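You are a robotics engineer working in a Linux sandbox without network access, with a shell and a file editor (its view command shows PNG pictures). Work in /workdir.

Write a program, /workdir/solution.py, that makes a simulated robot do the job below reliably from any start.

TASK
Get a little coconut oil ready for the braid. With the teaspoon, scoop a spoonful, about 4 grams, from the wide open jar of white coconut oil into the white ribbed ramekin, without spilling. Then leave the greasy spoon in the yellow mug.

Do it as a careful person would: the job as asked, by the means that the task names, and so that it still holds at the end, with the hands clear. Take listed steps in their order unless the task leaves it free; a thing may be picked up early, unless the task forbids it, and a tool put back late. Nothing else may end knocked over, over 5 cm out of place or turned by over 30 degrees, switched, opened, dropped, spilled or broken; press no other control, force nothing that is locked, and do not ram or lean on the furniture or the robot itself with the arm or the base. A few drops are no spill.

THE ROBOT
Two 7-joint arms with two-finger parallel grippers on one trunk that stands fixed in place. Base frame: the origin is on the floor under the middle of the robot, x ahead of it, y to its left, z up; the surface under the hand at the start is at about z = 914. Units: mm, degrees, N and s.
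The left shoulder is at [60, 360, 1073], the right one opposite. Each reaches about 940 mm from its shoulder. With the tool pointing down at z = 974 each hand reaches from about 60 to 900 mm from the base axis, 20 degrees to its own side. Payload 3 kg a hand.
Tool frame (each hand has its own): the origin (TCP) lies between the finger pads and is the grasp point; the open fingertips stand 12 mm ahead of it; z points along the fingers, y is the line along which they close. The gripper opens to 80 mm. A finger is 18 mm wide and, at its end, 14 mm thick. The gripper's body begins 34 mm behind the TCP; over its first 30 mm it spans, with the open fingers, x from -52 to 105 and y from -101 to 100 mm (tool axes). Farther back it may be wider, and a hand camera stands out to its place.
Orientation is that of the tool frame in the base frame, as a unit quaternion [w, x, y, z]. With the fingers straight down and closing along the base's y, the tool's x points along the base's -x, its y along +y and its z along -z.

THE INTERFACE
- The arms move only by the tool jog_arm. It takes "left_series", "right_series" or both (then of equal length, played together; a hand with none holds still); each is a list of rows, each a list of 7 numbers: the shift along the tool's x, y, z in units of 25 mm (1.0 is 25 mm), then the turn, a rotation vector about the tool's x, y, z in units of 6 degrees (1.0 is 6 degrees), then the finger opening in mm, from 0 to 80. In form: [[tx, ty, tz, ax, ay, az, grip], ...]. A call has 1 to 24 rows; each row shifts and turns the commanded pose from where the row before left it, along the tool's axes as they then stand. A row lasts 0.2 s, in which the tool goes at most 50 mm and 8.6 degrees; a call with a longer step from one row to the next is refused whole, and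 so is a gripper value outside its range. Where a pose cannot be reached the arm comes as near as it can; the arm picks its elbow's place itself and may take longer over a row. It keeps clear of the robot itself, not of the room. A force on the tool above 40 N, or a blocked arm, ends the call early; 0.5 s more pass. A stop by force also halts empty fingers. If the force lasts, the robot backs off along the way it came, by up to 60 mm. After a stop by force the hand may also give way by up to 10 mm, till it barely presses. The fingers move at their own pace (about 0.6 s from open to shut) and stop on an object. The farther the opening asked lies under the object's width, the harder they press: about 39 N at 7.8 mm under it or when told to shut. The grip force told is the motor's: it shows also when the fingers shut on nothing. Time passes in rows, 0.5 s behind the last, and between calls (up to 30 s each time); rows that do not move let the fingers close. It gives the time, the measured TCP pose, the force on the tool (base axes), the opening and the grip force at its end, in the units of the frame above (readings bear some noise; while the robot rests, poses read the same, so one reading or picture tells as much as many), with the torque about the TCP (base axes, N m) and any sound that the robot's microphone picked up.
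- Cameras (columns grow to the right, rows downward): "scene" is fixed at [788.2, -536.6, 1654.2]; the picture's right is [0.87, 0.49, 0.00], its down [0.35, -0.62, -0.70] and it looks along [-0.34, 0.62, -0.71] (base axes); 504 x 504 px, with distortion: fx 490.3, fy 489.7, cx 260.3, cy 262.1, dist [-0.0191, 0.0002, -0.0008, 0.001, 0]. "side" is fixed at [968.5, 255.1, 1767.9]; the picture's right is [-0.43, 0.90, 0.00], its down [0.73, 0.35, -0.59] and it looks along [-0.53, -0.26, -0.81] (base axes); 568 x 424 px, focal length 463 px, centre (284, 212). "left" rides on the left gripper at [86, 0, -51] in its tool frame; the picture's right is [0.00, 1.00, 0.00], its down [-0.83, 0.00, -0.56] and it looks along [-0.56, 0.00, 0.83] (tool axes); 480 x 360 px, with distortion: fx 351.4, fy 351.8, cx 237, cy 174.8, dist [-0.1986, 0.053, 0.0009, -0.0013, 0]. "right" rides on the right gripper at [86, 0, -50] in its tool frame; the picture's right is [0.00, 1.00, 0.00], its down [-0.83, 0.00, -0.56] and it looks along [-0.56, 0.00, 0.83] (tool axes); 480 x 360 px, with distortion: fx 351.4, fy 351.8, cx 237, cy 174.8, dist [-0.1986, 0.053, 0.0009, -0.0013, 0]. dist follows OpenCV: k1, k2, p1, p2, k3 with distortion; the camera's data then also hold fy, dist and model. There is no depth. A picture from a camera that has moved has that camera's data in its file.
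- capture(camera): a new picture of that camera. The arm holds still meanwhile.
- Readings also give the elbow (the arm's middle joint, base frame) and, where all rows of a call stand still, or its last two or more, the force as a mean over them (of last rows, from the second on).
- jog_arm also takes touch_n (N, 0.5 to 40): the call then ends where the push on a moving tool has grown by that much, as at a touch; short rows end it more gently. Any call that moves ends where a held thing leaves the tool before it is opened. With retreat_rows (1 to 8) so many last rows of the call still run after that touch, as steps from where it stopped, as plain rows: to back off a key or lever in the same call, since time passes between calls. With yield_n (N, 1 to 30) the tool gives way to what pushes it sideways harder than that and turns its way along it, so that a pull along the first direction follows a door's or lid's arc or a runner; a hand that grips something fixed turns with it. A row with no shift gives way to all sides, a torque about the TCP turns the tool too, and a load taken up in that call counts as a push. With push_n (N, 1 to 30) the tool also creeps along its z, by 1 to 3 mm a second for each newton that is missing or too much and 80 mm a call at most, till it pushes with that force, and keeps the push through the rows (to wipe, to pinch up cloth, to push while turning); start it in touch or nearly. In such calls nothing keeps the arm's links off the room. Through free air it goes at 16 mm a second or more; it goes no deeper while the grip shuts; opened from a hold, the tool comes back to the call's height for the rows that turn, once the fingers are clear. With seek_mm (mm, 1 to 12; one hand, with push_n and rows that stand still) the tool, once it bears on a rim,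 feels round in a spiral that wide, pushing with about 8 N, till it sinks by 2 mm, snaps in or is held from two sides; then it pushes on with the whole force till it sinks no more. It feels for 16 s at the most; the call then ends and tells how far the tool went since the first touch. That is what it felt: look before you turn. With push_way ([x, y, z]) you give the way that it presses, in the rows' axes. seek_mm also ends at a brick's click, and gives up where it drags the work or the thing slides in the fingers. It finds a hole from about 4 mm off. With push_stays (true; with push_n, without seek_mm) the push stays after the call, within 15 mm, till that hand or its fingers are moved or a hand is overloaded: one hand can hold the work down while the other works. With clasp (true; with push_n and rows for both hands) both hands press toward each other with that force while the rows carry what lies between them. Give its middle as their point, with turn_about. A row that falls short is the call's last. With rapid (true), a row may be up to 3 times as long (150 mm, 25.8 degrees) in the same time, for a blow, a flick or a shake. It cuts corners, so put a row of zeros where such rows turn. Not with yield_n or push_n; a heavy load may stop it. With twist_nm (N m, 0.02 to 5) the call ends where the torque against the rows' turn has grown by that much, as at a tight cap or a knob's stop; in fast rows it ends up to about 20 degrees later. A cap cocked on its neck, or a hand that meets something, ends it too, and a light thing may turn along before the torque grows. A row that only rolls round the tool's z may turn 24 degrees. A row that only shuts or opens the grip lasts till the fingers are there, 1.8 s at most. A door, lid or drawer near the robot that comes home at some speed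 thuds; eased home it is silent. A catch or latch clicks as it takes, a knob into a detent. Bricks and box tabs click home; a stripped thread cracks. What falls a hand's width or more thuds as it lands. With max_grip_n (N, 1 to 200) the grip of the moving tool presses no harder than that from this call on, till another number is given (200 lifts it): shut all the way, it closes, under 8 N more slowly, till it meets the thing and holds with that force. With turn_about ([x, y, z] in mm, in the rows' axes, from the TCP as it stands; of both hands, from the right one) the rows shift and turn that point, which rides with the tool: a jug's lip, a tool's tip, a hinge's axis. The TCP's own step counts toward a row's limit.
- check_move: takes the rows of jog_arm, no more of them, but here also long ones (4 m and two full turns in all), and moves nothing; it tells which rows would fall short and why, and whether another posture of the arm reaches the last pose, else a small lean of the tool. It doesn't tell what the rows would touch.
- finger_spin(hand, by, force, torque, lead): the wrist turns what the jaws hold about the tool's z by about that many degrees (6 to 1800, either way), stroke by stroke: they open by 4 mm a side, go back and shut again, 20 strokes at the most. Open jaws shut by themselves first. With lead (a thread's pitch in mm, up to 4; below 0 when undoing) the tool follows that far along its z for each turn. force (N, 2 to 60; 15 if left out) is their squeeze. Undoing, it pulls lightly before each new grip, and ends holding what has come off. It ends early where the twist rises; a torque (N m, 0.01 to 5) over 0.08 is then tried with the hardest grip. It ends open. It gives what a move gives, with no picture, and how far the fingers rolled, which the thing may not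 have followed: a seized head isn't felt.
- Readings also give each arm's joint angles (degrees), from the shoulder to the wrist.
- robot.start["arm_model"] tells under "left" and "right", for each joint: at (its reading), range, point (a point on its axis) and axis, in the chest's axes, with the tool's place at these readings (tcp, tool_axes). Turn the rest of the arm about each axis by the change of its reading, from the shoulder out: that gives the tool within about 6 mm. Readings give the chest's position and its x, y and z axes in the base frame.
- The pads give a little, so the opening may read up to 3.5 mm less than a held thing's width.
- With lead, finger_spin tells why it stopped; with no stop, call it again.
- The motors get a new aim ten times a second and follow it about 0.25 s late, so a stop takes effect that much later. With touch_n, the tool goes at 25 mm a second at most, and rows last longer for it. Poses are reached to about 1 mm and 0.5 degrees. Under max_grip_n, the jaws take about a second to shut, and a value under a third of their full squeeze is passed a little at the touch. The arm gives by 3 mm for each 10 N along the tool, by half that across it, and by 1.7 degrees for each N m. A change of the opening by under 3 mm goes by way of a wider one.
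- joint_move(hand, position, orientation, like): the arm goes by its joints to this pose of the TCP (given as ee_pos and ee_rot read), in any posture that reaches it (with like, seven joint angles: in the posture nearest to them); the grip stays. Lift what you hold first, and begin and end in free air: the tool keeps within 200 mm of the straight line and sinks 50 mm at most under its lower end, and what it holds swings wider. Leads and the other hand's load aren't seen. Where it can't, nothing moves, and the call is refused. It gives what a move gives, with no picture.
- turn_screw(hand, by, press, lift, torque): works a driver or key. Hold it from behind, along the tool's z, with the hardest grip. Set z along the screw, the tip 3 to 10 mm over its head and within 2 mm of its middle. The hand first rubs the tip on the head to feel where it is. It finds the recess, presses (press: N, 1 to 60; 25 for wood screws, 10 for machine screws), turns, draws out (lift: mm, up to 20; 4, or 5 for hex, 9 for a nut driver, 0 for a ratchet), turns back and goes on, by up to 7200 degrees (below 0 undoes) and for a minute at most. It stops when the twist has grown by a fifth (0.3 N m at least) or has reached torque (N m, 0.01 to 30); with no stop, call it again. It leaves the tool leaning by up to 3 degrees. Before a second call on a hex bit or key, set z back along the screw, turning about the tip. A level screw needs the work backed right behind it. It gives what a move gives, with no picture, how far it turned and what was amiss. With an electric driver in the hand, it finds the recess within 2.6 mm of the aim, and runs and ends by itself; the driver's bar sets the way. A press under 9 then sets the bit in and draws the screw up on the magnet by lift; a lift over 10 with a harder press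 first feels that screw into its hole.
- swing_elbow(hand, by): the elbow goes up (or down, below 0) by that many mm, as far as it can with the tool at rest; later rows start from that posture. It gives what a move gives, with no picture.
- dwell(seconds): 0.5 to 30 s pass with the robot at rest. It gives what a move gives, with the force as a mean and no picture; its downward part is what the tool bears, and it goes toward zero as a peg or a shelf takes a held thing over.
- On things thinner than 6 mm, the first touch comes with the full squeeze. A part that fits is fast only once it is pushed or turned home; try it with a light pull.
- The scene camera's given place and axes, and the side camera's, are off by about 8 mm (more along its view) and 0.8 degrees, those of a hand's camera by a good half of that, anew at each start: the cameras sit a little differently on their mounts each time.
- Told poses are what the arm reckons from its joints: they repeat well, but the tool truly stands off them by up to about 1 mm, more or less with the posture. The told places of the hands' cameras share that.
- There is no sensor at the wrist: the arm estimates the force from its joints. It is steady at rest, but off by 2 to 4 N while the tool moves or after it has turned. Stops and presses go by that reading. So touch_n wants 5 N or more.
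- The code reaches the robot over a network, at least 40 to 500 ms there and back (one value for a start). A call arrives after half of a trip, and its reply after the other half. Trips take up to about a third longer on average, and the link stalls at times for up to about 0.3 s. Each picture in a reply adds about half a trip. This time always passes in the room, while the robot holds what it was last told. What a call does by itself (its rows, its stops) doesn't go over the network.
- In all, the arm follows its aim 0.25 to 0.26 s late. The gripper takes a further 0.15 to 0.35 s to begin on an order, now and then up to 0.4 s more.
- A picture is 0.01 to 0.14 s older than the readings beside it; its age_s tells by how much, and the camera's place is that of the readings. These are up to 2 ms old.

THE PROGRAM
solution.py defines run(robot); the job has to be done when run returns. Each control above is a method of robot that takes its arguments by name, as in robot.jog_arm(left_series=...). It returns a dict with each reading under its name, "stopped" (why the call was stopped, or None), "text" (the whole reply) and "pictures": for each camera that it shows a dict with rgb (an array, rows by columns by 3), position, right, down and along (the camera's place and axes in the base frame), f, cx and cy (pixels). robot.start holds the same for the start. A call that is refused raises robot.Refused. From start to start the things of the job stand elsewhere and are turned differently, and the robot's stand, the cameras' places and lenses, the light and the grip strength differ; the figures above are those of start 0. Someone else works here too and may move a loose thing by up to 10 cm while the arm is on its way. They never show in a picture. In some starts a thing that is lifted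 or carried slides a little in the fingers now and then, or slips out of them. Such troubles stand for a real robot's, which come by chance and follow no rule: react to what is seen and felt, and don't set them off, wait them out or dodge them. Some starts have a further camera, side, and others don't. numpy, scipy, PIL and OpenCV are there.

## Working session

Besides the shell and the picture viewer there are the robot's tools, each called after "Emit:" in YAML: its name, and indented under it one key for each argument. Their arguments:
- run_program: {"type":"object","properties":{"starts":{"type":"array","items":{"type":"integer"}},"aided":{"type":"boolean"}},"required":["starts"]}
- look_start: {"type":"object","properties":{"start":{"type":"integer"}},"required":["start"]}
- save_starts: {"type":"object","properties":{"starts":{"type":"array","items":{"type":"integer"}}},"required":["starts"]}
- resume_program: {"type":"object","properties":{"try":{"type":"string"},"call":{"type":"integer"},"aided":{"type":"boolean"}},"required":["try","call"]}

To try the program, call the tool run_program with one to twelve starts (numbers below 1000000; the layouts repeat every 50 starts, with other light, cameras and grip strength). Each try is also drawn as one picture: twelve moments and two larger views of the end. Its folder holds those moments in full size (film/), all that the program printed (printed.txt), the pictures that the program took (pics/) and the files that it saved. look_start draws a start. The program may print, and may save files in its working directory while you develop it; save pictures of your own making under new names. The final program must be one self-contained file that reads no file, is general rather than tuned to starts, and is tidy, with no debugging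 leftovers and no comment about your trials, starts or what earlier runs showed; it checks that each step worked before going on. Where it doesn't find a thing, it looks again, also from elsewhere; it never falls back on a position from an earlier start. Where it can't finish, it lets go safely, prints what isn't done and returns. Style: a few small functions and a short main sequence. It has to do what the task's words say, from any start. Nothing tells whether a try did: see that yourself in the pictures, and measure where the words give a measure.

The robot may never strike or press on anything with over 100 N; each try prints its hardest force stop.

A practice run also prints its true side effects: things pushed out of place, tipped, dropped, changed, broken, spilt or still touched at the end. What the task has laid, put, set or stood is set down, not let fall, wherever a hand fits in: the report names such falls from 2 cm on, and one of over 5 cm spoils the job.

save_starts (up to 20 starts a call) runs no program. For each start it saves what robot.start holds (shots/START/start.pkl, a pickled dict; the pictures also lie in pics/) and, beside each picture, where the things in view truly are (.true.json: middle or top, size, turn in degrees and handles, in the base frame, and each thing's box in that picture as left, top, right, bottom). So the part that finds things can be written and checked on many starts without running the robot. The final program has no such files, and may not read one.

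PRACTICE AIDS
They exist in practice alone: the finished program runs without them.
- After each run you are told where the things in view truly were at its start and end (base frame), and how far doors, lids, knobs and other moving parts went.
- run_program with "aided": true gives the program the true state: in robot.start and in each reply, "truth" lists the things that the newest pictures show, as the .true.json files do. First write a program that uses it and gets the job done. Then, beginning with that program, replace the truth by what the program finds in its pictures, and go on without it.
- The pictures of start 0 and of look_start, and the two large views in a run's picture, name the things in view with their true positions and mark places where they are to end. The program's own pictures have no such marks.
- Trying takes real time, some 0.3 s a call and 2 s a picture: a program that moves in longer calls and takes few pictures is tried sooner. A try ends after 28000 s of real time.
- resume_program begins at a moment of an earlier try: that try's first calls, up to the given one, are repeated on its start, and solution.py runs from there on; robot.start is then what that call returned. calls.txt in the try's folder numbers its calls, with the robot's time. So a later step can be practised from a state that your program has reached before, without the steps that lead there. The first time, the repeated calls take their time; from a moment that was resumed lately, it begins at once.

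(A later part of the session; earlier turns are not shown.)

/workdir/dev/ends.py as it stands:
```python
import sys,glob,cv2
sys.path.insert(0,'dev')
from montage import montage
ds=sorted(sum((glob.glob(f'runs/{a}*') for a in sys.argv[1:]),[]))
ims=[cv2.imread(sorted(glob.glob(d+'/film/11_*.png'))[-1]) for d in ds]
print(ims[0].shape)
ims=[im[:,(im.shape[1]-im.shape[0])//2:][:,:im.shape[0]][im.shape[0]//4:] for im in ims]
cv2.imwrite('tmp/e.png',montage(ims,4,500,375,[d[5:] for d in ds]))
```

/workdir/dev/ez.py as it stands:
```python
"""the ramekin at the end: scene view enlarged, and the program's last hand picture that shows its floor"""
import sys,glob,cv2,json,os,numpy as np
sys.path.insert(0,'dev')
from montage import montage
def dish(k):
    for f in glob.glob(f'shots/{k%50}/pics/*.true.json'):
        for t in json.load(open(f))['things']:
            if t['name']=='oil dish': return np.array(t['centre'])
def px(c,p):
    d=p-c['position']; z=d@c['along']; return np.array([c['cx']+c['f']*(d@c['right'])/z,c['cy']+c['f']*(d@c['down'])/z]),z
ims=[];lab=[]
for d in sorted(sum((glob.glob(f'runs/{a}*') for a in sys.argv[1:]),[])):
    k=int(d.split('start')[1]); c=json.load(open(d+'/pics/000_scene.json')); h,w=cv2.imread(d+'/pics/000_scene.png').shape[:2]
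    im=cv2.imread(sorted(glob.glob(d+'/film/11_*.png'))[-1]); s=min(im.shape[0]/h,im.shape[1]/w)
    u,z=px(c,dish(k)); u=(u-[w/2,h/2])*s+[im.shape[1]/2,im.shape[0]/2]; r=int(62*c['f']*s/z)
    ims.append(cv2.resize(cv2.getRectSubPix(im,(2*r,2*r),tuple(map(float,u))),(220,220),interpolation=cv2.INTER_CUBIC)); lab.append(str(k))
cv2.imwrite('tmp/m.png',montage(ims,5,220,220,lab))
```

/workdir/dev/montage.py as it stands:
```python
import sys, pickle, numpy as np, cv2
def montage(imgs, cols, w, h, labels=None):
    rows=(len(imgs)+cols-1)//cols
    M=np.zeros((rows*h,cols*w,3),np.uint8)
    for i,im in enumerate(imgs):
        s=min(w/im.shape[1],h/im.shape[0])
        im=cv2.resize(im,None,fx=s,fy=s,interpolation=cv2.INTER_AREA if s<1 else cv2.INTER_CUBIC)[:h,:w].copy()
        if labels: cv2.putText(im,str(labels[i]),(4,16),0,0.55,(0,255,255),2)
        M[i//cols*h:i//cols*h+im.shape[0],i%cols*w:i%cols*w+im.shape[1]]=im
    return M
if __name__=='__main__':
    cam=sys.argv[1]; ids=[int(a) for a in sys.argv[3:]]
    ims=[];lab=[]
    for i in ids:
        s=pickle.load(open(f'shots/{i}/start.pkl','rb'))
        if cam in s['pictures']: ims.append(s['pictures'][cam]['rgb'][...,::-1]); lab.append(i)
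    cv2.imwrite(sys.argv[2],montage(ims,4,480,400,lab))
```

Emit:
run_program:
  starts: [515666,947213,183920,426708,590344,835126,672147,304892,768305,129573]

```text
start 515666: the program ran to its end; ended at 239 s after 104 calls; force stops 0; side effects: none; picture: runs/083_start515666/film.png
truly, at the start (base frame, mm): teaspoon middle [622.0, 435.0, 921.0], turned -68.0 degrees; coconut oil jar middle [570.0, -207.0, 954.0], turned 179.0 degrees; oil dish middle [649.0, -24.0, 937.0], turned -37.0 degrees; mug middle [746.0, -265.0, 961.0], turned -76.0 degrees; popcorn key middle [545.0, -398.0, 1092.0], slid to -0.0 (shut 0.0, open 2.0); potato key middle [524.0, -398.0, 1092.0], slid to -0.0 (shut 0.0, open 2.0); drink key middle [545.0, -398.0, 1078.0], slid to -0.0 (shut 0.0, open 2.0); pizza key middle [503.0, -398.0, 1092.0], slid to -0.0 (shut 0.0, open 2.0); plate key middle [524.0, -398.0, 1078.0], slid to -0.0 (shut 0.0, open 2.0); veg key middle [503.0, -398.0, 1078.0], slid to -0.0 (shut 0.0, open 2.0); reheat key middle [545.0, -398.0, 1064.0], slid to -0.0 (shut 0.0, open 2.0); soften key middle [524.0, -398.0, 1064.0], slid to -0.0 (shut 0.0, open 2.0); melt key middle [502.0, -398.0, 1064.0], slid to -0.0 (shut 0.0, open 2.0); ten second key middle [545.0, -398.0, 1050.0], slid to -0.0 (shut 0.0, open 2.0); thirty second key middle [524.0, -398.0, 1050.0], slid to -0.0 (shut 0.0, open 2.0); one minute key middle [502.0, -398.0, 1050.0], slid to -0.0 (shut 0.0, open 2.0)
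truly, at the end (base frame, mm): teaspoon middle [751.0, -259.0, 981.0], turned 130.0 degrees; coconut oil jar middle [570.0, -207.0, 954.0], turned 179.0 degrees; oil dish middle [649.0, -24.0, 937.0], turned -37.0 degrees; mug middle [746.0, -265.0, 961.0], turned -76.0 degrees; pizza key middle [503.0, -398.0, 1092.0], slid to -0.0 (shut 0.0, open 2.0); veg key middle [503.0, -398.0, 1078.0], slid to -0.0 (shut 0.0, open 2.0); potato key middle [524.0, -398.0, 1092.0], slid to -0.0 (shut 0.0, open 2.0); melt key middle [502.0, -398.0, 1064.0], slid to -0.0 (shut 0.0, open 2.0); plate key middle [524.0, -398.0, 1078.0], slid to -0.0 (shut 0.0, open 2.0); popcorn key middle [545.0, -398.0, 1092.0], slid to -0.0 (shut 0.0, open 2.0); one minute key middle [502.0, -398.0, 1050.0], slid to -0.0 (shut 0.0, open 2.0); soften key middle [524.0, -398.0, 1064.0], slid to -0.0 (shut 0.0, open 2.0); drink key middle [545.0, -398.0, 1078.0], slid to -0.0 (shut 0.0, open 2.0); thirty second key middle [524.0, -398.0, 1050.0], slid to -0.0 (shut 0.0, open 2.0); ten second key middle [545.0, -398.0, 1050.0], slid to -0.0 (shut 0.0, open 2.0); start key middle [502.0, -398.0, 985.0], slid to -0.0 (shut 0.0, open 2.0)
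truly, parts that move: popcorn key slides from 0 (shut) to 2 (open) mm: -0 at the start, -0 to -0 on the way, -0 at the end; potato key slides from 0 (shut) to 2 (open) mm: -0 at the start, -0 to -0 on the way, -0 at the end; drink key slides from 0 (shut) to 2 (open) mm: -0 at the start, -0 to -0 on the way, -0 at the end; pizza key slides from 0 (shut) to 2 (open) mm: -0 at the start, -0 to -0 on the way, -0 at the end; plate key slides from 0 (shut) to 2 (open) mm: -0 at the start, -0 to -0 on the way, -0 at the end; veg key slides from 0 (shut) to 2 (open) mm: -0 at the start, -0 to -0 on the way, -0 at the end; reheat key slides from 0 (shut) to 2 (open) mm: -0 at the start, -0 to -0 on the way, -0 at the end; soften key slides from 0 (shut) to 2 (open) mm: -0 at the start, -0 to -0 on the way, -0 at the end
The spoon carries about 3.6 g of oil.
Done: a spoonful of oil in the ramekin.
Done: the spoon in the mug.

start 947213: the program ran to its end; ended at 262 s after 121 calls; force stops 0; side effects: none; picture: runs/083_start947213/film.png
truly, at the start (base frame, mm): teaspoon middle [573.0, 348.0, 921.0], turned -29.0 degrees; coconut oil jar middle [477.0, -171.0, 954.0], turned -175.0 degrees; oil dish middle [659.0, 6.0, 937.0], turned -94.0 degrees; mug middle [628.0, -145.0, 961.0], turned 105.0 degrees; popcorn key middle [545.0, -348.0, 1092.0], slid to -0.0 (shut 0.0, open 2.0); potato key middle [524.0, -348.0, 1092.0], slid to -0.0 (shut 0.0, open 2.0); pizza key middle [503.0, -348.0, 1092.0], slid to -0.0 (shut 0.0, open 2.0); drink key middle [545.0, -348.0, 1078.0], slid to -0.0 (shut 0.0, open 2.0); plate key middle [524.0, -348.0, 1078.0], slid to -0.0 (shut 0.0, open 2.0); veg key middle [503.0, -348.0, 1078.0], slid to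 -0.0 (shut 0.0, open 2.0); reheat key middle [545.0, -348.0, 1064.0], slid to -0.0 (shut 0.0, open 2.0); soften key middle [524.0, -348.0, 1064.0], slid to -0.0 (shut 0.0, open 2.0); melt key middle [503.0, -348.0, 1064.0], slid to -0.0 (shut 0.0, open 2.0); ten second key middle [545.0, -348.0, 1050.0], slid to -0.0 (shut 0.0, open 2.0); thirty second key middle [524.0, -348.0, 1050.0], slid to -0.0 (shut 0.0, open 2.0); one minute key middle [503.0, -348.0, 1050.0], slid to -0.0 (shut 0.0, open 2.0)
truly, at the end (base frame, mm): teaspoon middle [618.0, -164.0, 981.0], turned 0.0 degrees; coconut oil jar middle [477.0, -171.0, 954.0], turned -175.0 degrees; oil dish middle [659.0, 6.0, 937.0], turned -94.0 degrees; mug middle [628.0, -145.0, 961.0], turned 105.0 degrees; pizza key middle [503.0, -348.0, 1092.0], slid to -0.0 (shut 0.0, open 2.0); veg key middle [503.0, -348.0, 1078.0], slid to -0.0 (shut 0.0, open 2.0); potato key middle [524.0, -348.0, 1092.0], slid to -0.0 (shut 0.0, open 2.0); melt key middle [503.0, -348.0, 1064.0], slid to -0.0 (shut 0.0, open 2.0); plate key middle [524.0, -348.0, 1078.0], slid to -0.0 (shut 0.0, open 2.0); popcorn key middle [545.0, -348.0, 1092.0], slid to -0.0 (shut 0.0, open 2.0); one minute key middle [503.0, -348.0, 1050.0], slid to -0.0 (shut 0.0, open 2.0); soften key middle [524.0, -348.0, 1064.0], slid to -0.0 (shut 0.0, open 2.0); drink key middle [545.0, -348.0, 1078.0], slid to -0.0 (shut 0.0, open 2.0); thirty second key middle [524.0, -348.0, 1050.0], slid to -0.0 (shut 0.0, open 2.0); reheat key middle [545.0, -348.0, 1064.0], slid to -0.0 (shut 0.0, open 2.0); ten second key middle [545.0, -348.0, 1050.0], slid to -0.0 (shut 0.0, open 2.0)
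truly, parts that move: popcorn key slides from 0 (shut) to 2 (open) mm: -0 at the start, -0 to -0 on the way, -0 at the end; potato key slides from 0 (shut) to 2 (open) mm: -0 at the start, -0 to -0 on the way, -0 at the end; pizza key slides from 0 (shut) to 2 (open) mm: -0 at the start, -0 to -0 on the way, -0 at the end; drink key slides from 0 (shut) to 2 (open) mm: -0 at the start, -0 to -0 on the way, -0 at the end; plate key slides from 0 (shut) to 2 (open) mm: -0 at the start, -0 to -0 on the way, -0 at the end; veg key slides from 0 (shut) to 2 (open) mm: -0 at the start, -0 to -0 on the way, -0 at the end; reheat key slides from 0 (shut) to 2 (open) mm: -0 at the start, -0 to -0 on the way, -0 at the end; soften key slides from 0 (shut) to 2 (open) mm: -0 at the start, -0 to -0 on the way, -0 at the end
The spoon carries about 3.4 g of oil.
Done: a spoonful of oil in the ramekin.
Done: the spoon in the mug.

start 183920: the program ran to its end; ended at 400 s after 214 calls; force stops 0; side effects: none; picture: runs/083_start183920/film.png
truly, at the start (base frame, mm): teaspoon middle [613.0, 227.0, 921.0], turned -98.0 degrees; coconut oil jar middle [453.0, -52.0, 954.0], turned -31.0 degrees; oil dish middle [681.0, 37.0, 937.0], turned -103.0 degrees; mug middle [702.0, -264.0, 961.0], turned -109.0 degrees; pizza key middle [503.0, -348.0, 1092.0], slid to -0.0 (shut 0.0, open 2.0); potato key middle [524.0, -348.0, 1092.0], slid to -0.0 (shut 0.0, open 2.0); popcorn key middle [545.0, -348.0, 1092.0], slid to -0.0 (shut 0.0, open 2.0); veg key middle [503.0, -348.0, 1078.0], slid to -0.0 (shut 0.0, open 2.0); plate key middle [524.0, -348.0, 1078.0], slid to -0.0 (shut 0.0, open 2.0); drink key middle [545.0, -348.0, 1078.0], slid to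 -0.0 (shut 0.0, open 2.0); melt key middle [502.0, -348.0, 1064.0], slid to -0.0 (shut 0.0, open 2.0); soften key middle [524.0, -348.0, 1064.0], slid to -0.0 (shut 0.0, open 2.0); reheat key middle [545.0, -348.0, 1064.0], slid to -0.0 (shut 0.0, open 2.0); one minute key middle [502.0, -348.0, 1050.0], slid to -0.0 (shut 0.0, open 2.0); thirty second key middle [524.0, -348.0, 1050.0], slid to -0.0 (shut 0.0, open 2.0); ten second key middle [545.0, -348.0, 1050.0], slid to -0.0 (shut 0.0, open 2.0)
truly, at the end (base frame, mm): teaspoon middle [718.0, -260.0, 982.0], turned 129.0 degrees; coconut oil jar middle [453.0, -52.0, 954.0], turned -31.0 degrees; oil dish middle [681.0, 37.0, 937.0], turned -103.0 degrees; mug middle [702.0, -264.0, 961.0], turned -109.0 degrees; door release button middle [523.0, -346.0, 956.0], slid to -0.0 (shut 0.0, open 5.0); microwave middle [709.0, -519.0, 1049.0], turned 180.0 degrees
truly, parts that move: pizza key slides from 0 (shut) to 2 (open) mm: -0 at the start, -0 to -0 on the way, -0 at the end; potato key slides from 0 (shut) to 2 (open) mm: -0 at the start, -0 to -0 on the way, -0 at the end; popcorn key slides from 0 (shut) to 2 (open) mm: -0 at the start, -0 to -0 on the way, -0 at the end; veg key slides from 0 (shut) to 2 (open) mm: -0 at the start, -0 to -0 on the way, -0 at the end; plate key slides from 0 (shut) to 2 (open) mm: -0 at the start, -0 to -0 on the way, -0 at the end; drink key slides from 0 (shut) to 2 (open) mm: -0 at the start, -0 to -0 on the way, -0 at the end; melt key slides from 0 (shut) to 2 (open) mm: -0 at the start, -0 to -0 on the way, -0 at the end; soften key slides from 0 (shut) to 2 (open) mm: -0 at the start, -0 to -0 on the way, -0 at the end
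The spoon carries about 4.2 g of oil.
Done: a spoonful of oil in the ramekin.
Done: the spoon in the mug.

start 426708: the program ran to its end; ended at 214 s after 98 calls; force stops 0; side effects: none; picture: runs/083_start426708/film.png
truly, at the start (base frame, mm): teaspoon middle [565.0, 269.0, 921.0], turned -121.0 degrees; coconut oil jar middle [502.0, -60.0, 954.0], turned -118.0 degrees; oil dish middle [702.0, -106.0, 937.0], turned 112.0 degrees; mug middle [705.0, -251.0, 961.0], turned 0.0 degrees; potato key middle [574.0, -448.0, 1092.0], slid to -0.0 (shut 0.0, open 2.0); popcorn key middle [595.0, -448.0, 1092.0], slid to -0.0 (shut 0.0, open 2.0); pizza key middle [553.0, -448.0, 1092.0], slid to -0.0 (shut 0.0, open 2.0); plate key middle [574.0, -448.0, 1078.0], slid to -0.0 (shut 0.0, open 2.0); drink key middle [595.0, -448.0, 1078.0], slid to -0.0 (shut 0.0, open 2.0); veg key middle [553.0, -448.0, 1078.0], slid to -0.0 (shut 0.0, open 2.0); soften key middle [574.0, -448.0, 1064.0], slid to -0.0 (shut 0.0, open 2.0); reheat key middle [595.0, -448.0, 1064.0], slid to -0.0 (shut 0.0, open 2.0); melt key middle [553.0, -448.0, 1064.0], slid to -0.0 (shut 0.0, open 2.0); thirty second key middle [574.0, -448.0, 1050.0], slid to -0.0 (shut 0.0, open 2.0); ten second key middle [595.0, -448.0, 1050.0], slid to -0.0 (shut 0.0, open 2.0); one minute key middle [553.0, -448.0, 1050.0], slid to -0.0 (shut 0.0, open 2.0)
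truly, at the end (base frame, mm): teaspoon middle [696.0, -259.0, 980.0], turned 139.0 degrees; coconut oil jar middle [502.0, -60.0, 954.0], turned -118.0 degrees; oil dish middle [702.0, -106.0, 937.0], turned 112.0 degrees; mug middle [705.0, -251.0, 961.0], turned 1.0 degrees; pizza key middle [553.0, -448.0, 1092.0], slid to -0.0 (shut 0.0, open 2.0); veg key middle [553.0, -448.0, 1078.0], slid to -0.0 (shut 0.0, open 2.0); potato key middle [574.0, -448.0, 1092.0], slid to -0.0 (shut 0.0, open 2.0); melt key middle [553.0, -448.0, 1064.0], slid to -0.0 (shut 0.0, open 2.0); popcorn key middle [595.0, -448.0, 1092.0], slid to -0.0 (shut 0.0, open 2.0); door release button middle [574.0, -446.0, 956.0], slid to -0.0 (shut 0.0, open 5.0)
truly, parts that move: potato key slides from 0 (shut) to 2 (open) mm: -0 at the start, -0 to -0 on the way, -0 at the end; popcorn key slides from 0 (shut) to 2 (open) mm: -0 at the start, -0 to -0 on the way, -0 at the end; pizza key slides from 0 (shut) to 2 (open) mm: -0 at the start, -0 to -0 on the way, -0 at the end; plate key slides from 0 (shut) to 2 (open) mm: -0 at the start, -0 to -0 on the way, -0 at the end; drink key slides from 0 (shut) to 2 (open) mm: -0 at the start, -0 to -0 on the way, -0 at the end; veg key slides from 0 (shut) to 2 (open) mm: -0 at the start, -0 to -0 on the way, -0 at the end; soften key slides from 0 (shut) to 2 (open) mm: -0 at the start, -0 to -0 on the way, -0 at the end; reheat key slides from 0 (shut) to 2 (open) mm: -0 at the start, -0 to -0 on the way, -0 at the end
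The spoon carries about 4.3 g of oil.
Done: a spoonful of oil in the ramekin.
Done: the spoon in the mug.

start 590344: the program ran to its end; ended at 234 s after 98 calls; force stops 0; side effects: none; picture: runs/083_start590344/film.png
truly, at the start (base frame, mm): teaspoon middle [598.0, 105.0, 921.0], turned 46.0 degrees; coconut oil jar middle [467.0, 4.0, 954.0], turned 110.0 degrees; oil dish middle [648.0, -46.0, 937.0], turned -141.0 degrees; mug middle [494.0, -261.0, 961.0], turned -152.0 degrees; popcorn key middle [495.0, -398.0, 1092.0], slid to -0.0 (shut 0.0, open 2.0); drink key middle [495.0, -398.0, 1078.0], slid to -0.0 (shut 0.0, open 2.0); potato key middle [474.0, -398.0, 1092.0], slid to -0.0 (shut 0.0, open 2.0); plate key middle [474.0, -398.0, 1078.0], slid to -0.0 (shut 0.0, open 2.0); reheat key middle [495.0, -398.0, 1064.0], slid to -0.0 (shut 0.0, open 2.0); pizza key middle [453.0, -398.0, 1092.0], slid to -0.0 (shut 0.0, open 2.0); soften key middle [474.0, -398.0, 1064.0], slid to -0.0 (shut 0.0, open 2.0); veg key middle [453.0, -398.0, 1078.0], slid to -0.0 (shut 0.0, open 2.0); ten second key middle [495.0, -398.0, 1050.0], slid to -0.0 (shut 0.0, open 2.0); microwave door middle [700.0, -411.0, 1055.0], turned to -0.0 degrees (shut 0.0, open 100.0); thirty second key middle [474.0, -398.0, 1050.0], slid to -0.0 (shut 0.0, open 2.0); melt key middle [453.0, -398.0, 1064.0], slid to -0.0 (shut 0.0, open 2.0)
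truly, at the end (base frame, mm): teaspoon middle [497.0, -254.0, 980.0], turned -1.0 degrees; coconut oil jar middle [467.0, 4.0, 954.0], turned 110.0 degrees; oil dish middle [648.0, -46.0, 937.0], turned -141.0 degrees; mug middle [494.0, -261.0, 961.0], turned -152.0 degrees; pizza key middle [453.0, -398.0, 1092.0], slid to -0.0 (shut 0.0, open 2.0); potato key middle [474.0, -398.0, 1092.0], slid to -0.0 (shut 0.0, open 2.0); veg key middle [453.0, -398.0, 1078.0], slid to -0.0 (shut 0.0, open 2.0); plate key middle [474.0, -398.0, 1078.0], slid to -0.0 (shut 0.0, open 2.0); popcorn key middle [495.0, -398.0, 1092.0], slid to -0.0 (shut 0.0, open 2.0); melt key middle [453.0, -398.0, 1064.0], slid to -0.0 (shut 0.0, open 2.0); drink key middle [495.0, -398.0, 1078.0], slid to -0.0 (shut 0.0, open 2.0); soften key middle [474.0, -398.0, 1064.0], slid to -0.0 (shut 0.0, open 2.0); one minute key middle [453.0, -398.0, 1050.0], slid to -0.0 (shut 0.0, open 2.0); reheat key middle [495.0, -398.0, 1064.0], slid to -0.0 (shut 0.0, open 2.0); thirty second key middle [474.0, -398.0, 1050.0], slid to -0.0 (shut 0.0, open 2.0); ten second key middle [495.0, -398.0, 1050.0], slid to -0.0 (shut 0.0, open 2.0)
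truly, parts that move: popcorn key slides from 0 (shut) to 2 (open) mm: -0 at the start, -0 to -0 on the way, -0 at the end; drink key slides from 0 (shut) to 2 (open) mm: -0 at the start, -0 to -0 on the way, -0 at the end; potato key slides from 0 (shut) to 2 (open) mm: -0 at the start, -0 to -0 on the way, -0 at the end; plate key slides from 0 (shut) to 2 (open) mm: -0 at the start, -0 to -0 on the way, -0 at the end; reheat key slides from 0 (shut) to 2 (open) mm: -0 at the start, -0 to -0 on the way, -0 at the end; pizza key slides from 0 (shut) to 2 (open) mm: -0 at the start, -0 to -0 on the way, -0 at the end; soften key slides from 0 (shut) to 2 (open) mm: -0 at the start, -0 to -0 on the way, -0 at the end; veg key slides from 0 (shut) to 2 (open) mm: -0 at the start, -0 to -0 on the way, -0 at the end
The spoon carries about 3.9 g of oil.
Done: a spoonful of oil in the ramekin.
Done: the spoon in the mug.

start 835126: the program ran to its end; ended at 261 s after 125 calls; force stops 0; side effects: none; picture: runs/083_start835126/film.png
truly, at the start (base frame, mm): teaspoon middle [477.0, 224.0, 921.0], turned -90.0 degrees; coconut oil jar middle [517.0, -10.0, 954.0], turned 174.0 degrees; oil dish middle [677.0, -172.0, 937.0], turned 94.0 degrees; mug middle [725.0, -304.0, 961.0], turned 19.0 degrees; pizza key middle [553.0, -398.0, 1092.0], slid to -0.0 (shut 0.0, open 2.0); potato key middle [574.0, -398.0, 1092.0], slid to -0.0 (shut 0.0, open 2.0); popcorn key middle [595.0, -398.0, 1092.0], slid to -0.0 (shut 0.0, open 2.0); veg key middle [553.0, -398.0, 1078.0], slid to -0.0 (shut 0.0, open 2.0); plate key middle [574.0, -398.0, 1078.0], slid to -0.0 (shut 0.0, open 2.0); drink key middle [595.0, -398.0, 1078.0], slid to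 -0.0 (shut 0.0, open 2.0); melt key middle [553.0, -398.0, 1064.0], slid to -0.0 (shut 0.0, open 2.0); soften key middle [574.0, -398.0, 1064.0], slid to -0.0 (shut 0.0, open 2.0); reheat key middle [595.0, -398.0, 1064.0], slid to -0.0 (shut 0.0, open 2.0); one minute key middle [553.0, -398.0, 1050.0], slid to -0.0 (shut 0.0, open 2.0); thirty second key middle [574.0, -398.0, 1050.0], slid to -0.0 (shut 0.0, open 2.0); ten second key middle [595.0, -398.0, 1050.0], slid to -0.0 (shut 0.0, open 2.0)
truly, at the end (base frame, mm): teaspoon middle [712.0, -326.0, 982.0], turned 110.0 degrees; coconut oil jar middle [517.0, -10.0, 954.0], turned 174.0 degrees; oil dish middle [677.0, -172.0, 937.0], turned 94.0 degrees; mug middle [725.0, -304.0, 961.0], turned 19.0 degrees; pizza key middle [553.0, -398.0, 1092.0], slid to -0.0 (shut 0.0, open 2.0); veg key middle [553.0, -398.0, 1078.0], slid to -0.0 (shut 0.0, open 2.0); potato key middle [574.0, -398.0, 1092.0], slid to -0.0 (shut 0.0, open 2.0); melt key middle [553.0, -398.0, 1064.0], slid to -0.0 (shut 0.0, open 2.0); plate key middle [574.0, -398.0, 1078.0], slid to -0.0 (shut 0.0, open 2.0); one minute key middle [553.0, -398.0, 1050.0], slid to -0.0 (shut 0.0, open 2.0); popcorn key middle [595.0, -398.0, 1092.0], slid to -0.0 (shut 0.0, open 2.0); soften key middle [574.0, -398.0, 1064.0], slid to -0.0 (shut 0.0, open 2.0); drink key middle [595.0, -398.0, 1078.0], slid to -0.0 (shut 0.0, open 2.0); thirty second key middle [574.0, -398.0, 1050.0], slid to -0.0 (shut 0.0, open 2.0); reheat key middle [595.0, -398.0, 1064.0], slid to -0.0 (shut 0.0, open 2.0); ten second key middle [595.0, -398.0, 1050.0], slid to -0.0 (shut 0.0, open 2.0)
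truly, parts that move: pizza key slides from 0 (shut) to 2 (open) mm: -0 at the start, -0 to -0 on the way, -0 at the end; potato key slides from 0 (shut) to 2 (open) mm: -0 at the start, -0 to -0 on the way, -0 at the end; popcorn key slides from 0 (shut) to 2 (open) mm: -0 at the start, -0 to -0 on the way, -0 at the end; veg key slides from 0 (shut) to 2 (open) mm: -0 at the start, -0 to -0 on the way, -0 at the end; plate key slides from 0 (shut) to 2 (open) mm: -0 at the start, -0 to -0 on the way, -0 at the end; drink key slides from 0 (shut) to 2 (open) mm: -0 at the start, -0 to -0 on the way, -0 at the end; melt key slides from 0 (shut) to 2 (open) mm: -0 at the start, -0 to -0 on the way, -0 at the end; soften key slides from 0 (shut) to 2 (open) mm: -0 at the start, -0 to -0 on the way, -0 at the end
The spoon carries about 3.8 g of oil.
Done: a spoonful of oil in the ramekin.
Done: the spoon in the mug.

start 672147: the program ran to its end; ended at 183 s after 81 calls; force stops 0; side effects: none; picture: runs/083_start672147/film.png
truly, at the start (base frame, mm): teaspoon middle [647.0, 268.0, 921.0], turned 162.0 degrees; coconut oil jar middle [624.0, -48.0, 954.0], turned -12.0 degrees; oil dish middle [838.0, -81.0, 937.0], turned 47.0 degrees; mug middle [734.0, -239.0, 961.0], turned -69.0 degrees; popcorn key middle [595.0, -448.0, 1092.0], slid to -0.0 (shut 0.0, open 2.0); potato key middle [574.0, -448.0, 1092.0], slid to -0.0 (shut 0.0, open 2.0); drink key middle [595.0, -448.0, 1078.0], slid to -0.0 (shut 0.0, open 2.0); plate key middle [574.0, -448.0, 1078.0], slid to -0.0 (shut 0.0, open 2.0); veg key middle [553.0, -448.0, 1078.0], slid to -0.0 (shut 0.0, open 2.0); reheat key middle [595.0, -448.0, 1064.0], slid to -0.0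 (shut 0.0, open 2.0); soften key middle [574.0, -448.0, 1064.0], slid to -0.0 (shut 0.0, open 2.0); melt key middle [552.0, -448.0, 1064.0], slid to -0.0 (shut 0.0, open 2.0); ten second key middle [595.0, -448.0, 1050.0], slid to -0.0 (shut 0.0, open 2.0); thirty second key middle [574.0, -448.0, 1050.0], slid to -0.0 (shut 0.0, open 2.0); one minute key middle [552.0, -448.0, 1050.0], slid to -0.0 (shut 0.0, open 2.0); one key middle [595.0, -448.0, 1030.0], slid to -0.0 (shut 0.0, open 2.0)
truly, at the end (base frame, mm): teaspoon middle [733.0, -210.0, 981.0], turned -109.0 degrees; coconut oil jar middle [624.0, -48.0, 954.0], turned -12.0 degrees; oil dish middle [838.0, -81.0, 937.0], turned 47.0 degrees; mug middle [734.0, -239.0, 961.0], turned -69.0 degrees; pizza key middle [553.0, -448.0, 1092.0], slid to -0.0 (shut 0.0, open 2.0); veg key middle [553.0, -448.0, 1078.0], slid to -0.0 (shut 0.0, open 2.0); potato key middle [574.0, -448.0, 1092.0], slid to -0.0 (shut 0.0, open 2.0); melt key middle [552.0, -448.0, 1064.0], slid to -0.0 (shut 0.0, open 2.0); plate key middle [574.0, -448.0, 1078.0], slid to -0.0 (shut 0.0, open 2.0); one minute key middle [552.0, -448.0, 1050.0], slid to -0.0 (shut 0.0, open 2.0); popcorn key middle [595.0, -448.0, 1092.0], slid to -0.0 (shut 0.0, open 2.0); soften key middle [574.0, -448.0, 1064.0], slid to -0.0 (shut 0.0, open 2.0); drink key middle [595.0, -448.0, 1078.0], slid to -0.0 (shut 0.0, open 2.0); thirty second key middle [574.0, -448.0, 1050.0], slid to -0.0 (shut 0.0, open 2.0); reheat key middle [595.0, -448.0, 1064.0], slid to -0.0 (shut 0.0, open 2.0); ten second key middle [595.0, -448.0, 1050.0], slid to -0.0 (shut 0.0, open 2.0)
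truly, parts that move: popcorn key slides from 0 (shut) to 2 (open) mm: -0 at the start, -0 to -0 on the way, -0 at the end; potato key slides from 0 (shut) to 2 (open) mm: -0 at the start, -0 to -0 on the way, -0 at the end; drink key slides from 0 (shut) to 2 (open) mm: -0 at the start, -0 to -0 on the way, -0 at the end; plate key slides from 0 (shut) to 2 (open) mm: -0 at the start, -0 to -0 on the way, -0 at the end; veg key slides from 0 (shut) to 2 (open) mm: -0 at the start, -0 to -0 on the way, -0 at the end; reheat key slides from 0 (shut) to 2 (open) mm: -0 at the start, -0 to -0 on the way, -0 at the end; soften key slides from 0 (shut) to 2 (open) mm: -0 at the start, -0 to -0 on the way, -0 at the end; melt key slides from 0 (shut) to 2 (open) mm: -0 at the start, -0 to -0 on the way, -0 at the end
The spoon carries about 4.4 g of oil.
Done: a spoonful of oil in the ramekin.
Done: the spoon in the mug.

start 304892: the program ran to its end; ended at 279 s after 138 calls; force stops 0; side effects: none; picture: runs/083_start304892/film.png
truly, at the start (base frame, mm): teaspoon middle [642.0, 299.0, 921.0], turned -80.0 degrees; coconut oil jar middle [494.0, -3.0, 954.0], turned -70.0 degrees; oil dish middle [765.0, -122.0, 937.0], turned 119.0 degrees; mug middle [588.0, -222.0, 961.0], turned 146.0 degrees; potato key middle [524.0, -398.0, 1092.0], slid to -0.0 (shut 0.0, open 2.0); pizza key middle [503.0, -398.0, 1092.0], slid to -0.0 (shut 0.0, open 2.0); popcorn key middle [545.0, -398.0, 1092.0], slid to -0.0 (shut 0.0, open 2.0); plate key middle [524.0, -398.0, 1078.0], slid to -0.0 (shut 0.0, open 2.0); veg key middle [503.0, -398.0, 1078.0], slid to -0.0 (shut 0.0, open 2.0); drink key middle [545.0, -398.0, 1078.0], slid to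 -0.0 (shut 0.0, open 2.0); soften key middle [524.0, -398.0, 1064.0], slid to -0.0 (shut 0.0, open 2.0); melt key middle [502.0, -398.0, 1064.0], slid to -0.0 (shut 0.0, open 2.0); reheat key middle [545.0, -398.0, 1064.0], slid to -0.0 (shut 0.0, open 2.0); thirty second key middle [524.0, -398.0, 1050.0], slid to -0.0 (shut 0.0, open 2.0); one minute key middle [502.0, -398.0, 1050.0], slid to -0.0 (shut 0.0, open 2.0); ten second key middle [545.0, -398.0, 1050.0], slid to -0.0 (shut 0.0, open 2.0)
truly, at the end (base frame, mm): teaspoon middle [590.0, -233.0, 980.0], turned -1.0 degrees; coconut oil jar middle [494.0, -3.0, 954.0], turned -70.0 degrees; oil dish middle [765.0, -122.0, 937.0], turned 119.0 degrees; mug middle [588.0, -222.0, 961.0], turned 146.0 degrees; door release button middle [523.0, -396.0, 956.0], slid to -0.0 (shut 0.0, open 5.0); harbour picture middle [413.0, -787.0, 1355.0], turned 180.0 degrees; microwave middle [709.0, -569.0, 1049.0], turned 180.0 degrees
truly, parts that move: potato key slides from 0 (shut) to 2 (open) mm: -0 at the start, -0 to -0 on the way, -0 at the end; pizza key slides from 0 (shut) to 2 (open) mm: -0 at the start, -0 to -0 on the way, -0 at the end; popcorn key slides from 0 (shut) to 2 (open) mm: -0 at the start, -0 to -0 on the way, -0 at the end; plate key slides from 0 (shut) to 2 (open) mm: -0 at the start, -0 to -0 on the way, -0 at the end; veg key slides from 0 (shut) to 2 (open) mm: -0 at the start, -0 to -0 on the way, -0 at the end; drink key slides from 0 (shut) to 2 (open) mm: -0 at the start, -0 to -0 on the way, -0 at the end; soften key slides from 0 (shut) to 2 (open) mm: -0 at the start, -0 to -0 on the way, -0 at the end; melt key slides from 0 (shut) to 2 (open) mm: -0 at the start, -0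 to -0 on the way, -0 at the end
The spoon carries about 3.6 g of oil.
Done: a spoonful of oil in the ramekin.
Done: the spoon in the mug.

start 768305: the program ran to its end; ended at 218 s after 104 calls; force stops 0; side effects: none; picture: runs/083_start768305/film.png
truly, at the start (base frame, mm): teaspoon middle [527.0, 153.0, 921.0], turned -130.0 degrees; coconut oil jar middle [495.0, -29.0, 954.0], turned 96.0 degrees; oil dish middle [777.0, -179.0, 937.0], turned -132.0 degrees; mug middle [609.0, -163.0, 961.0], turned -137.0 degrees; popcorn key middle [545.0, -398.0, 1092.0], slid to -0.0 (shut 0.0, open 2.0); potato key middle [524.0, -398.0, 1092.0], slid to -0.0 (shut 0.0, open 2.0); drink key middle [545.0, -398.0, 1078.0], slid to -0.0 (shut 0.0, open 2.0); pizza key middle [503.0, -398.0, 1092.0], slid to -0.0 (shut 0.0, open 2.0); plate key middle [524.0, -398.0, 1078.0], slid to -0.0 (shut 0.0, open 2.0); reheat key middle [545.0, -398.0, 1064.0], slid to -0.0 (shut 0.0, open 2.0); veg key middle [503.0, -398.0, 1078.0], slid to -0.0 (shut 0.0, open 2.0); soften key middle [524.0, -398.0, 1064.0], slid to -0.0 (shut 0.0, open 2.0); ten second key middle [545.0, -398.0, 1050.0], slid to -0.0 (shut 0.0, open 2.0); melt key middle [502.0, -398.0, 1064.0], slid to -0.0 (shut 0.0, open 2.0); thirty second key middle [524.0, -398.0, 1050.0], slid to -0.0 (shut 0.0, open 2.0); one minute key middle [502.0, -398.0, 1050.0], slid to -0.0 (shut 0.0, open 2.0)
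truly, at the end (base frame, mm): teaspoon middle [608.0, -148.0, 981.0], turned -20.0 degrees; coconut oil jar middle [495.0, -29.0, 954.0], turned 96.0 degrees; oil dish middle [777.0, -179.0, 937.0], turned -132.0 degrees; mug middle [609.0, -163.0, 961.0], turned -137.0 degrees; pizza key middle [503.0, -398.0, 1092.0], slid to -0.0 (shut 0.0, open 2.0); veg key middle [503.0, -398.0, 1078.0], slid to -0.0 (shut 0.0, open 2.0); potato key middle [524.0, -398.0, 1092.0], slid to -0.0 (shut 0.0, open 2.0); melt key middle [502.0, -398.0, 1064.0], slid to -0.0 (shut 0.0, open 2.0); plate key middle [524.0, -398.0, 1078.0], slid to -0.0 (shut 0.0, open 2.0); popcorn key middle [545.0, -398.0, 1092.0], slid to -0.0 (shut 0.0, open 2.0); one minute key middle [502.0, -398.0, 1050.0], slid to -0.0 (shut 0.0, open 2.0); soften key middle [524.0, -398.0, 1064.0], slid to -0.0 (shut 0.0, open 2.0); drink key middle [545.0, -398.0, 1078.0], slid to -0.0 (shut 0.0, open 2.0); thirty second key middle [524.0, -398.0, 1050.0], slid to -0.0 (shut 0.0, open 2.0); reheat key middle [545.0, -398.0, 1064.0], slid to -0.0 (shut 0.0, open 2.0); ten second key middle [545.0, -398.0, 1050.0], slid to -0.0 (shut 0.0, open 2.0)
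truly, parts that move: popcorn key slides from 0 (shut) to 2 (open) mm: -0 at the start, -0 to -0 on the way, -0 at the end; potato key slides from 0 (shut) to 2 (open) mm: -0 at the start, -0 to -0 on the way, -0 at the end; drink key slides from 0 (shut) to 2 (open) mm: -0 at the start, -0 to -0 on the way, -0 at the end; pizza key slides from 0 (shut) to 2 (open) mm: -0 at the start, -0 to -0 on the way, -0 at the end; plate key slides from 0 (shut) to 2 (open) mm: -0 at the start, -0 to -0 on the way, -0 at the end; reheat key slides from 0 (shut) to 2 (open) mm: -0 at the start, -0 to -0 on the way, -0 at the end; veg key slides from 0 (shut) to 2 (open) mm: -0 at the start, -0 to -0 on the way, -0 at the end; soften key slides from 0 (shut) to 2 (open) mm: -0 at the start, -0 to -0 on the way, -0 at the end
The spoon carries about 4.4 g of oil.
Done: a spoonful of oil in the ramekin.
Done: the spoon in the mug.

start 129573: the program ran to its end; ended at 224 s after 92 calls; force stops 0; side effects: none; picture: runs/083_start129573/film.png
truly, at the start (base frame, mm): teaspoon middle [630.0, 474.0, 921.0], turned 148.0 degrees; coconut oil jar middle [574.0, 44.0, 954.0], turned -18.0 degrees; oil dish middle [714.0, 3.0, 937.0], turned 50.0 degrees; mug middle [715.0, -265.0, 961.0], turned 77.0 degrees; popcorn key middle [545.0, -348.0, 1092.0], slid to -0.0 (shut 0.0, open 2.0); potato key middle [524.0, -348.0, 1092.0], slid to -0.0 (shut 0.0, open 2.0); pizza key middle [503.0, -348.0, 1092.0], slid to -0.0 (shut 0.0, open 2.0); drink key middle [545.0, -348.0, 1078.0], slid to -0.0 (shut 0.0, open 2.0); plate key middle [524.0, -348.0, 1078.0], slid to -0.0 (shut 0.0, open 2.0); veg key middle [503.0, -348.0, 1078.0], slid to -0.0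 (shut 0.0, open 2.0); reheat key middle [545.0, -348.0, 1064.0], slid to -0.0 (shut 0.0, open 2.0); soften key middle [524.0, -348.0, 1064.0], slid to -0.0 (shut 0.0, open 2.0); melt key middle [502.0, -348.0, 1064.0], slid to -0.0 (shut 0.0, open 2.0); ten second key middle [545.0, -348.0, 1050.0], slid to -0.0 (shut 0.0, open 2.0); thirty second key middle [524.0, -348.0, 1050.0], slid to -0.0 (shut 0.0, open 2.0); one minute key middle [502.0, -348.0, 1050.0], slid to -0.0 (shut 0.0, open 2.0)
truly, at the end (base frame, mm): teaspoon middle [715.0, -295.0, 980.0], turned 108.0 degrees; coconut oil jar middle [574.0, 44.0, 954.0], turned -18.0 degrees; oil dish middle [714.0, 3.0, 937.0], turned 50.0 degrees; mug middle [715.0, -265.0, 961.0], turned 77.0 degrees; harbour picture middle [413.0, -737.0, 1355.0], turned 180.0 degrees; door release button middle [523.0, -346.0, 956.0], slid to -0.0 (shut 0.0, open 5.0); microwave middle [709.0, -519.0, 1049.0], turned 180.0 degrees
truly, parts that move: popcorn key slides from 0 (shut) to 2 (open) mm: -0 at the start, -0 to -0 on the way, -0 at the end; potato key slides from 0 (shut) to 2 (open) mm: -0 at the start, -0 to -0 on the way, -0 at the end; pizza key slides from 0 (shut) to 2 (open) mm: -0 at the start, -0 to -0 on the way, -0 at the end; drink key slides from 0 (shut) to 2 (open) mm: -0 at the start, -0 to -0 on the way, -0 at the end; plate key slides from 0 (shut) to 2 (open) mm: -0 at the start, -0 to -0 on the way, -0 at the end; veg key slides from 0 (shut) to 2 (open) mm: -0 at the start, -0 to -0 on the way, -0 at the end; reheat key slides from 0 (shut) to 2 (open) mm: -0 at the start, -0 to -0 on the way, -0 at the end; soften key slides from 0 (shut) to 2 (open) mm: -0 at the start, -0 to -0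 on the way, -0 at the end
The spoon carries about 3.6 g of oil.
Done: a spoonful of oil in the ramekin.
Done: the spoon in the mug.
```

```bash
cd /workdir; python dev/ez.py 083; python dev/ends.py 083; python - <<'EOF'
import glob,cv2,sys
sys.path.insert(0,'dev')
from montage import montage
ds=sorted(glob.glob('runs/083_*'))
cv2.imwrite('tmp/f.png',montage([cv2.imread(sorted(glob.glob(d+'/pics/*.png'))[-1]) for d in ds],4,400,300,[d[-6:] for d in ds]))
EOF
head -5 runs/083_start183920/calls.txt
```

```text
(400, 640, 3)
1 2.5 s jog_arm
2 2.6 s check_move
3 4.4 s jog_arm
4 4.5 s capture
5 4.7 s check_move
```

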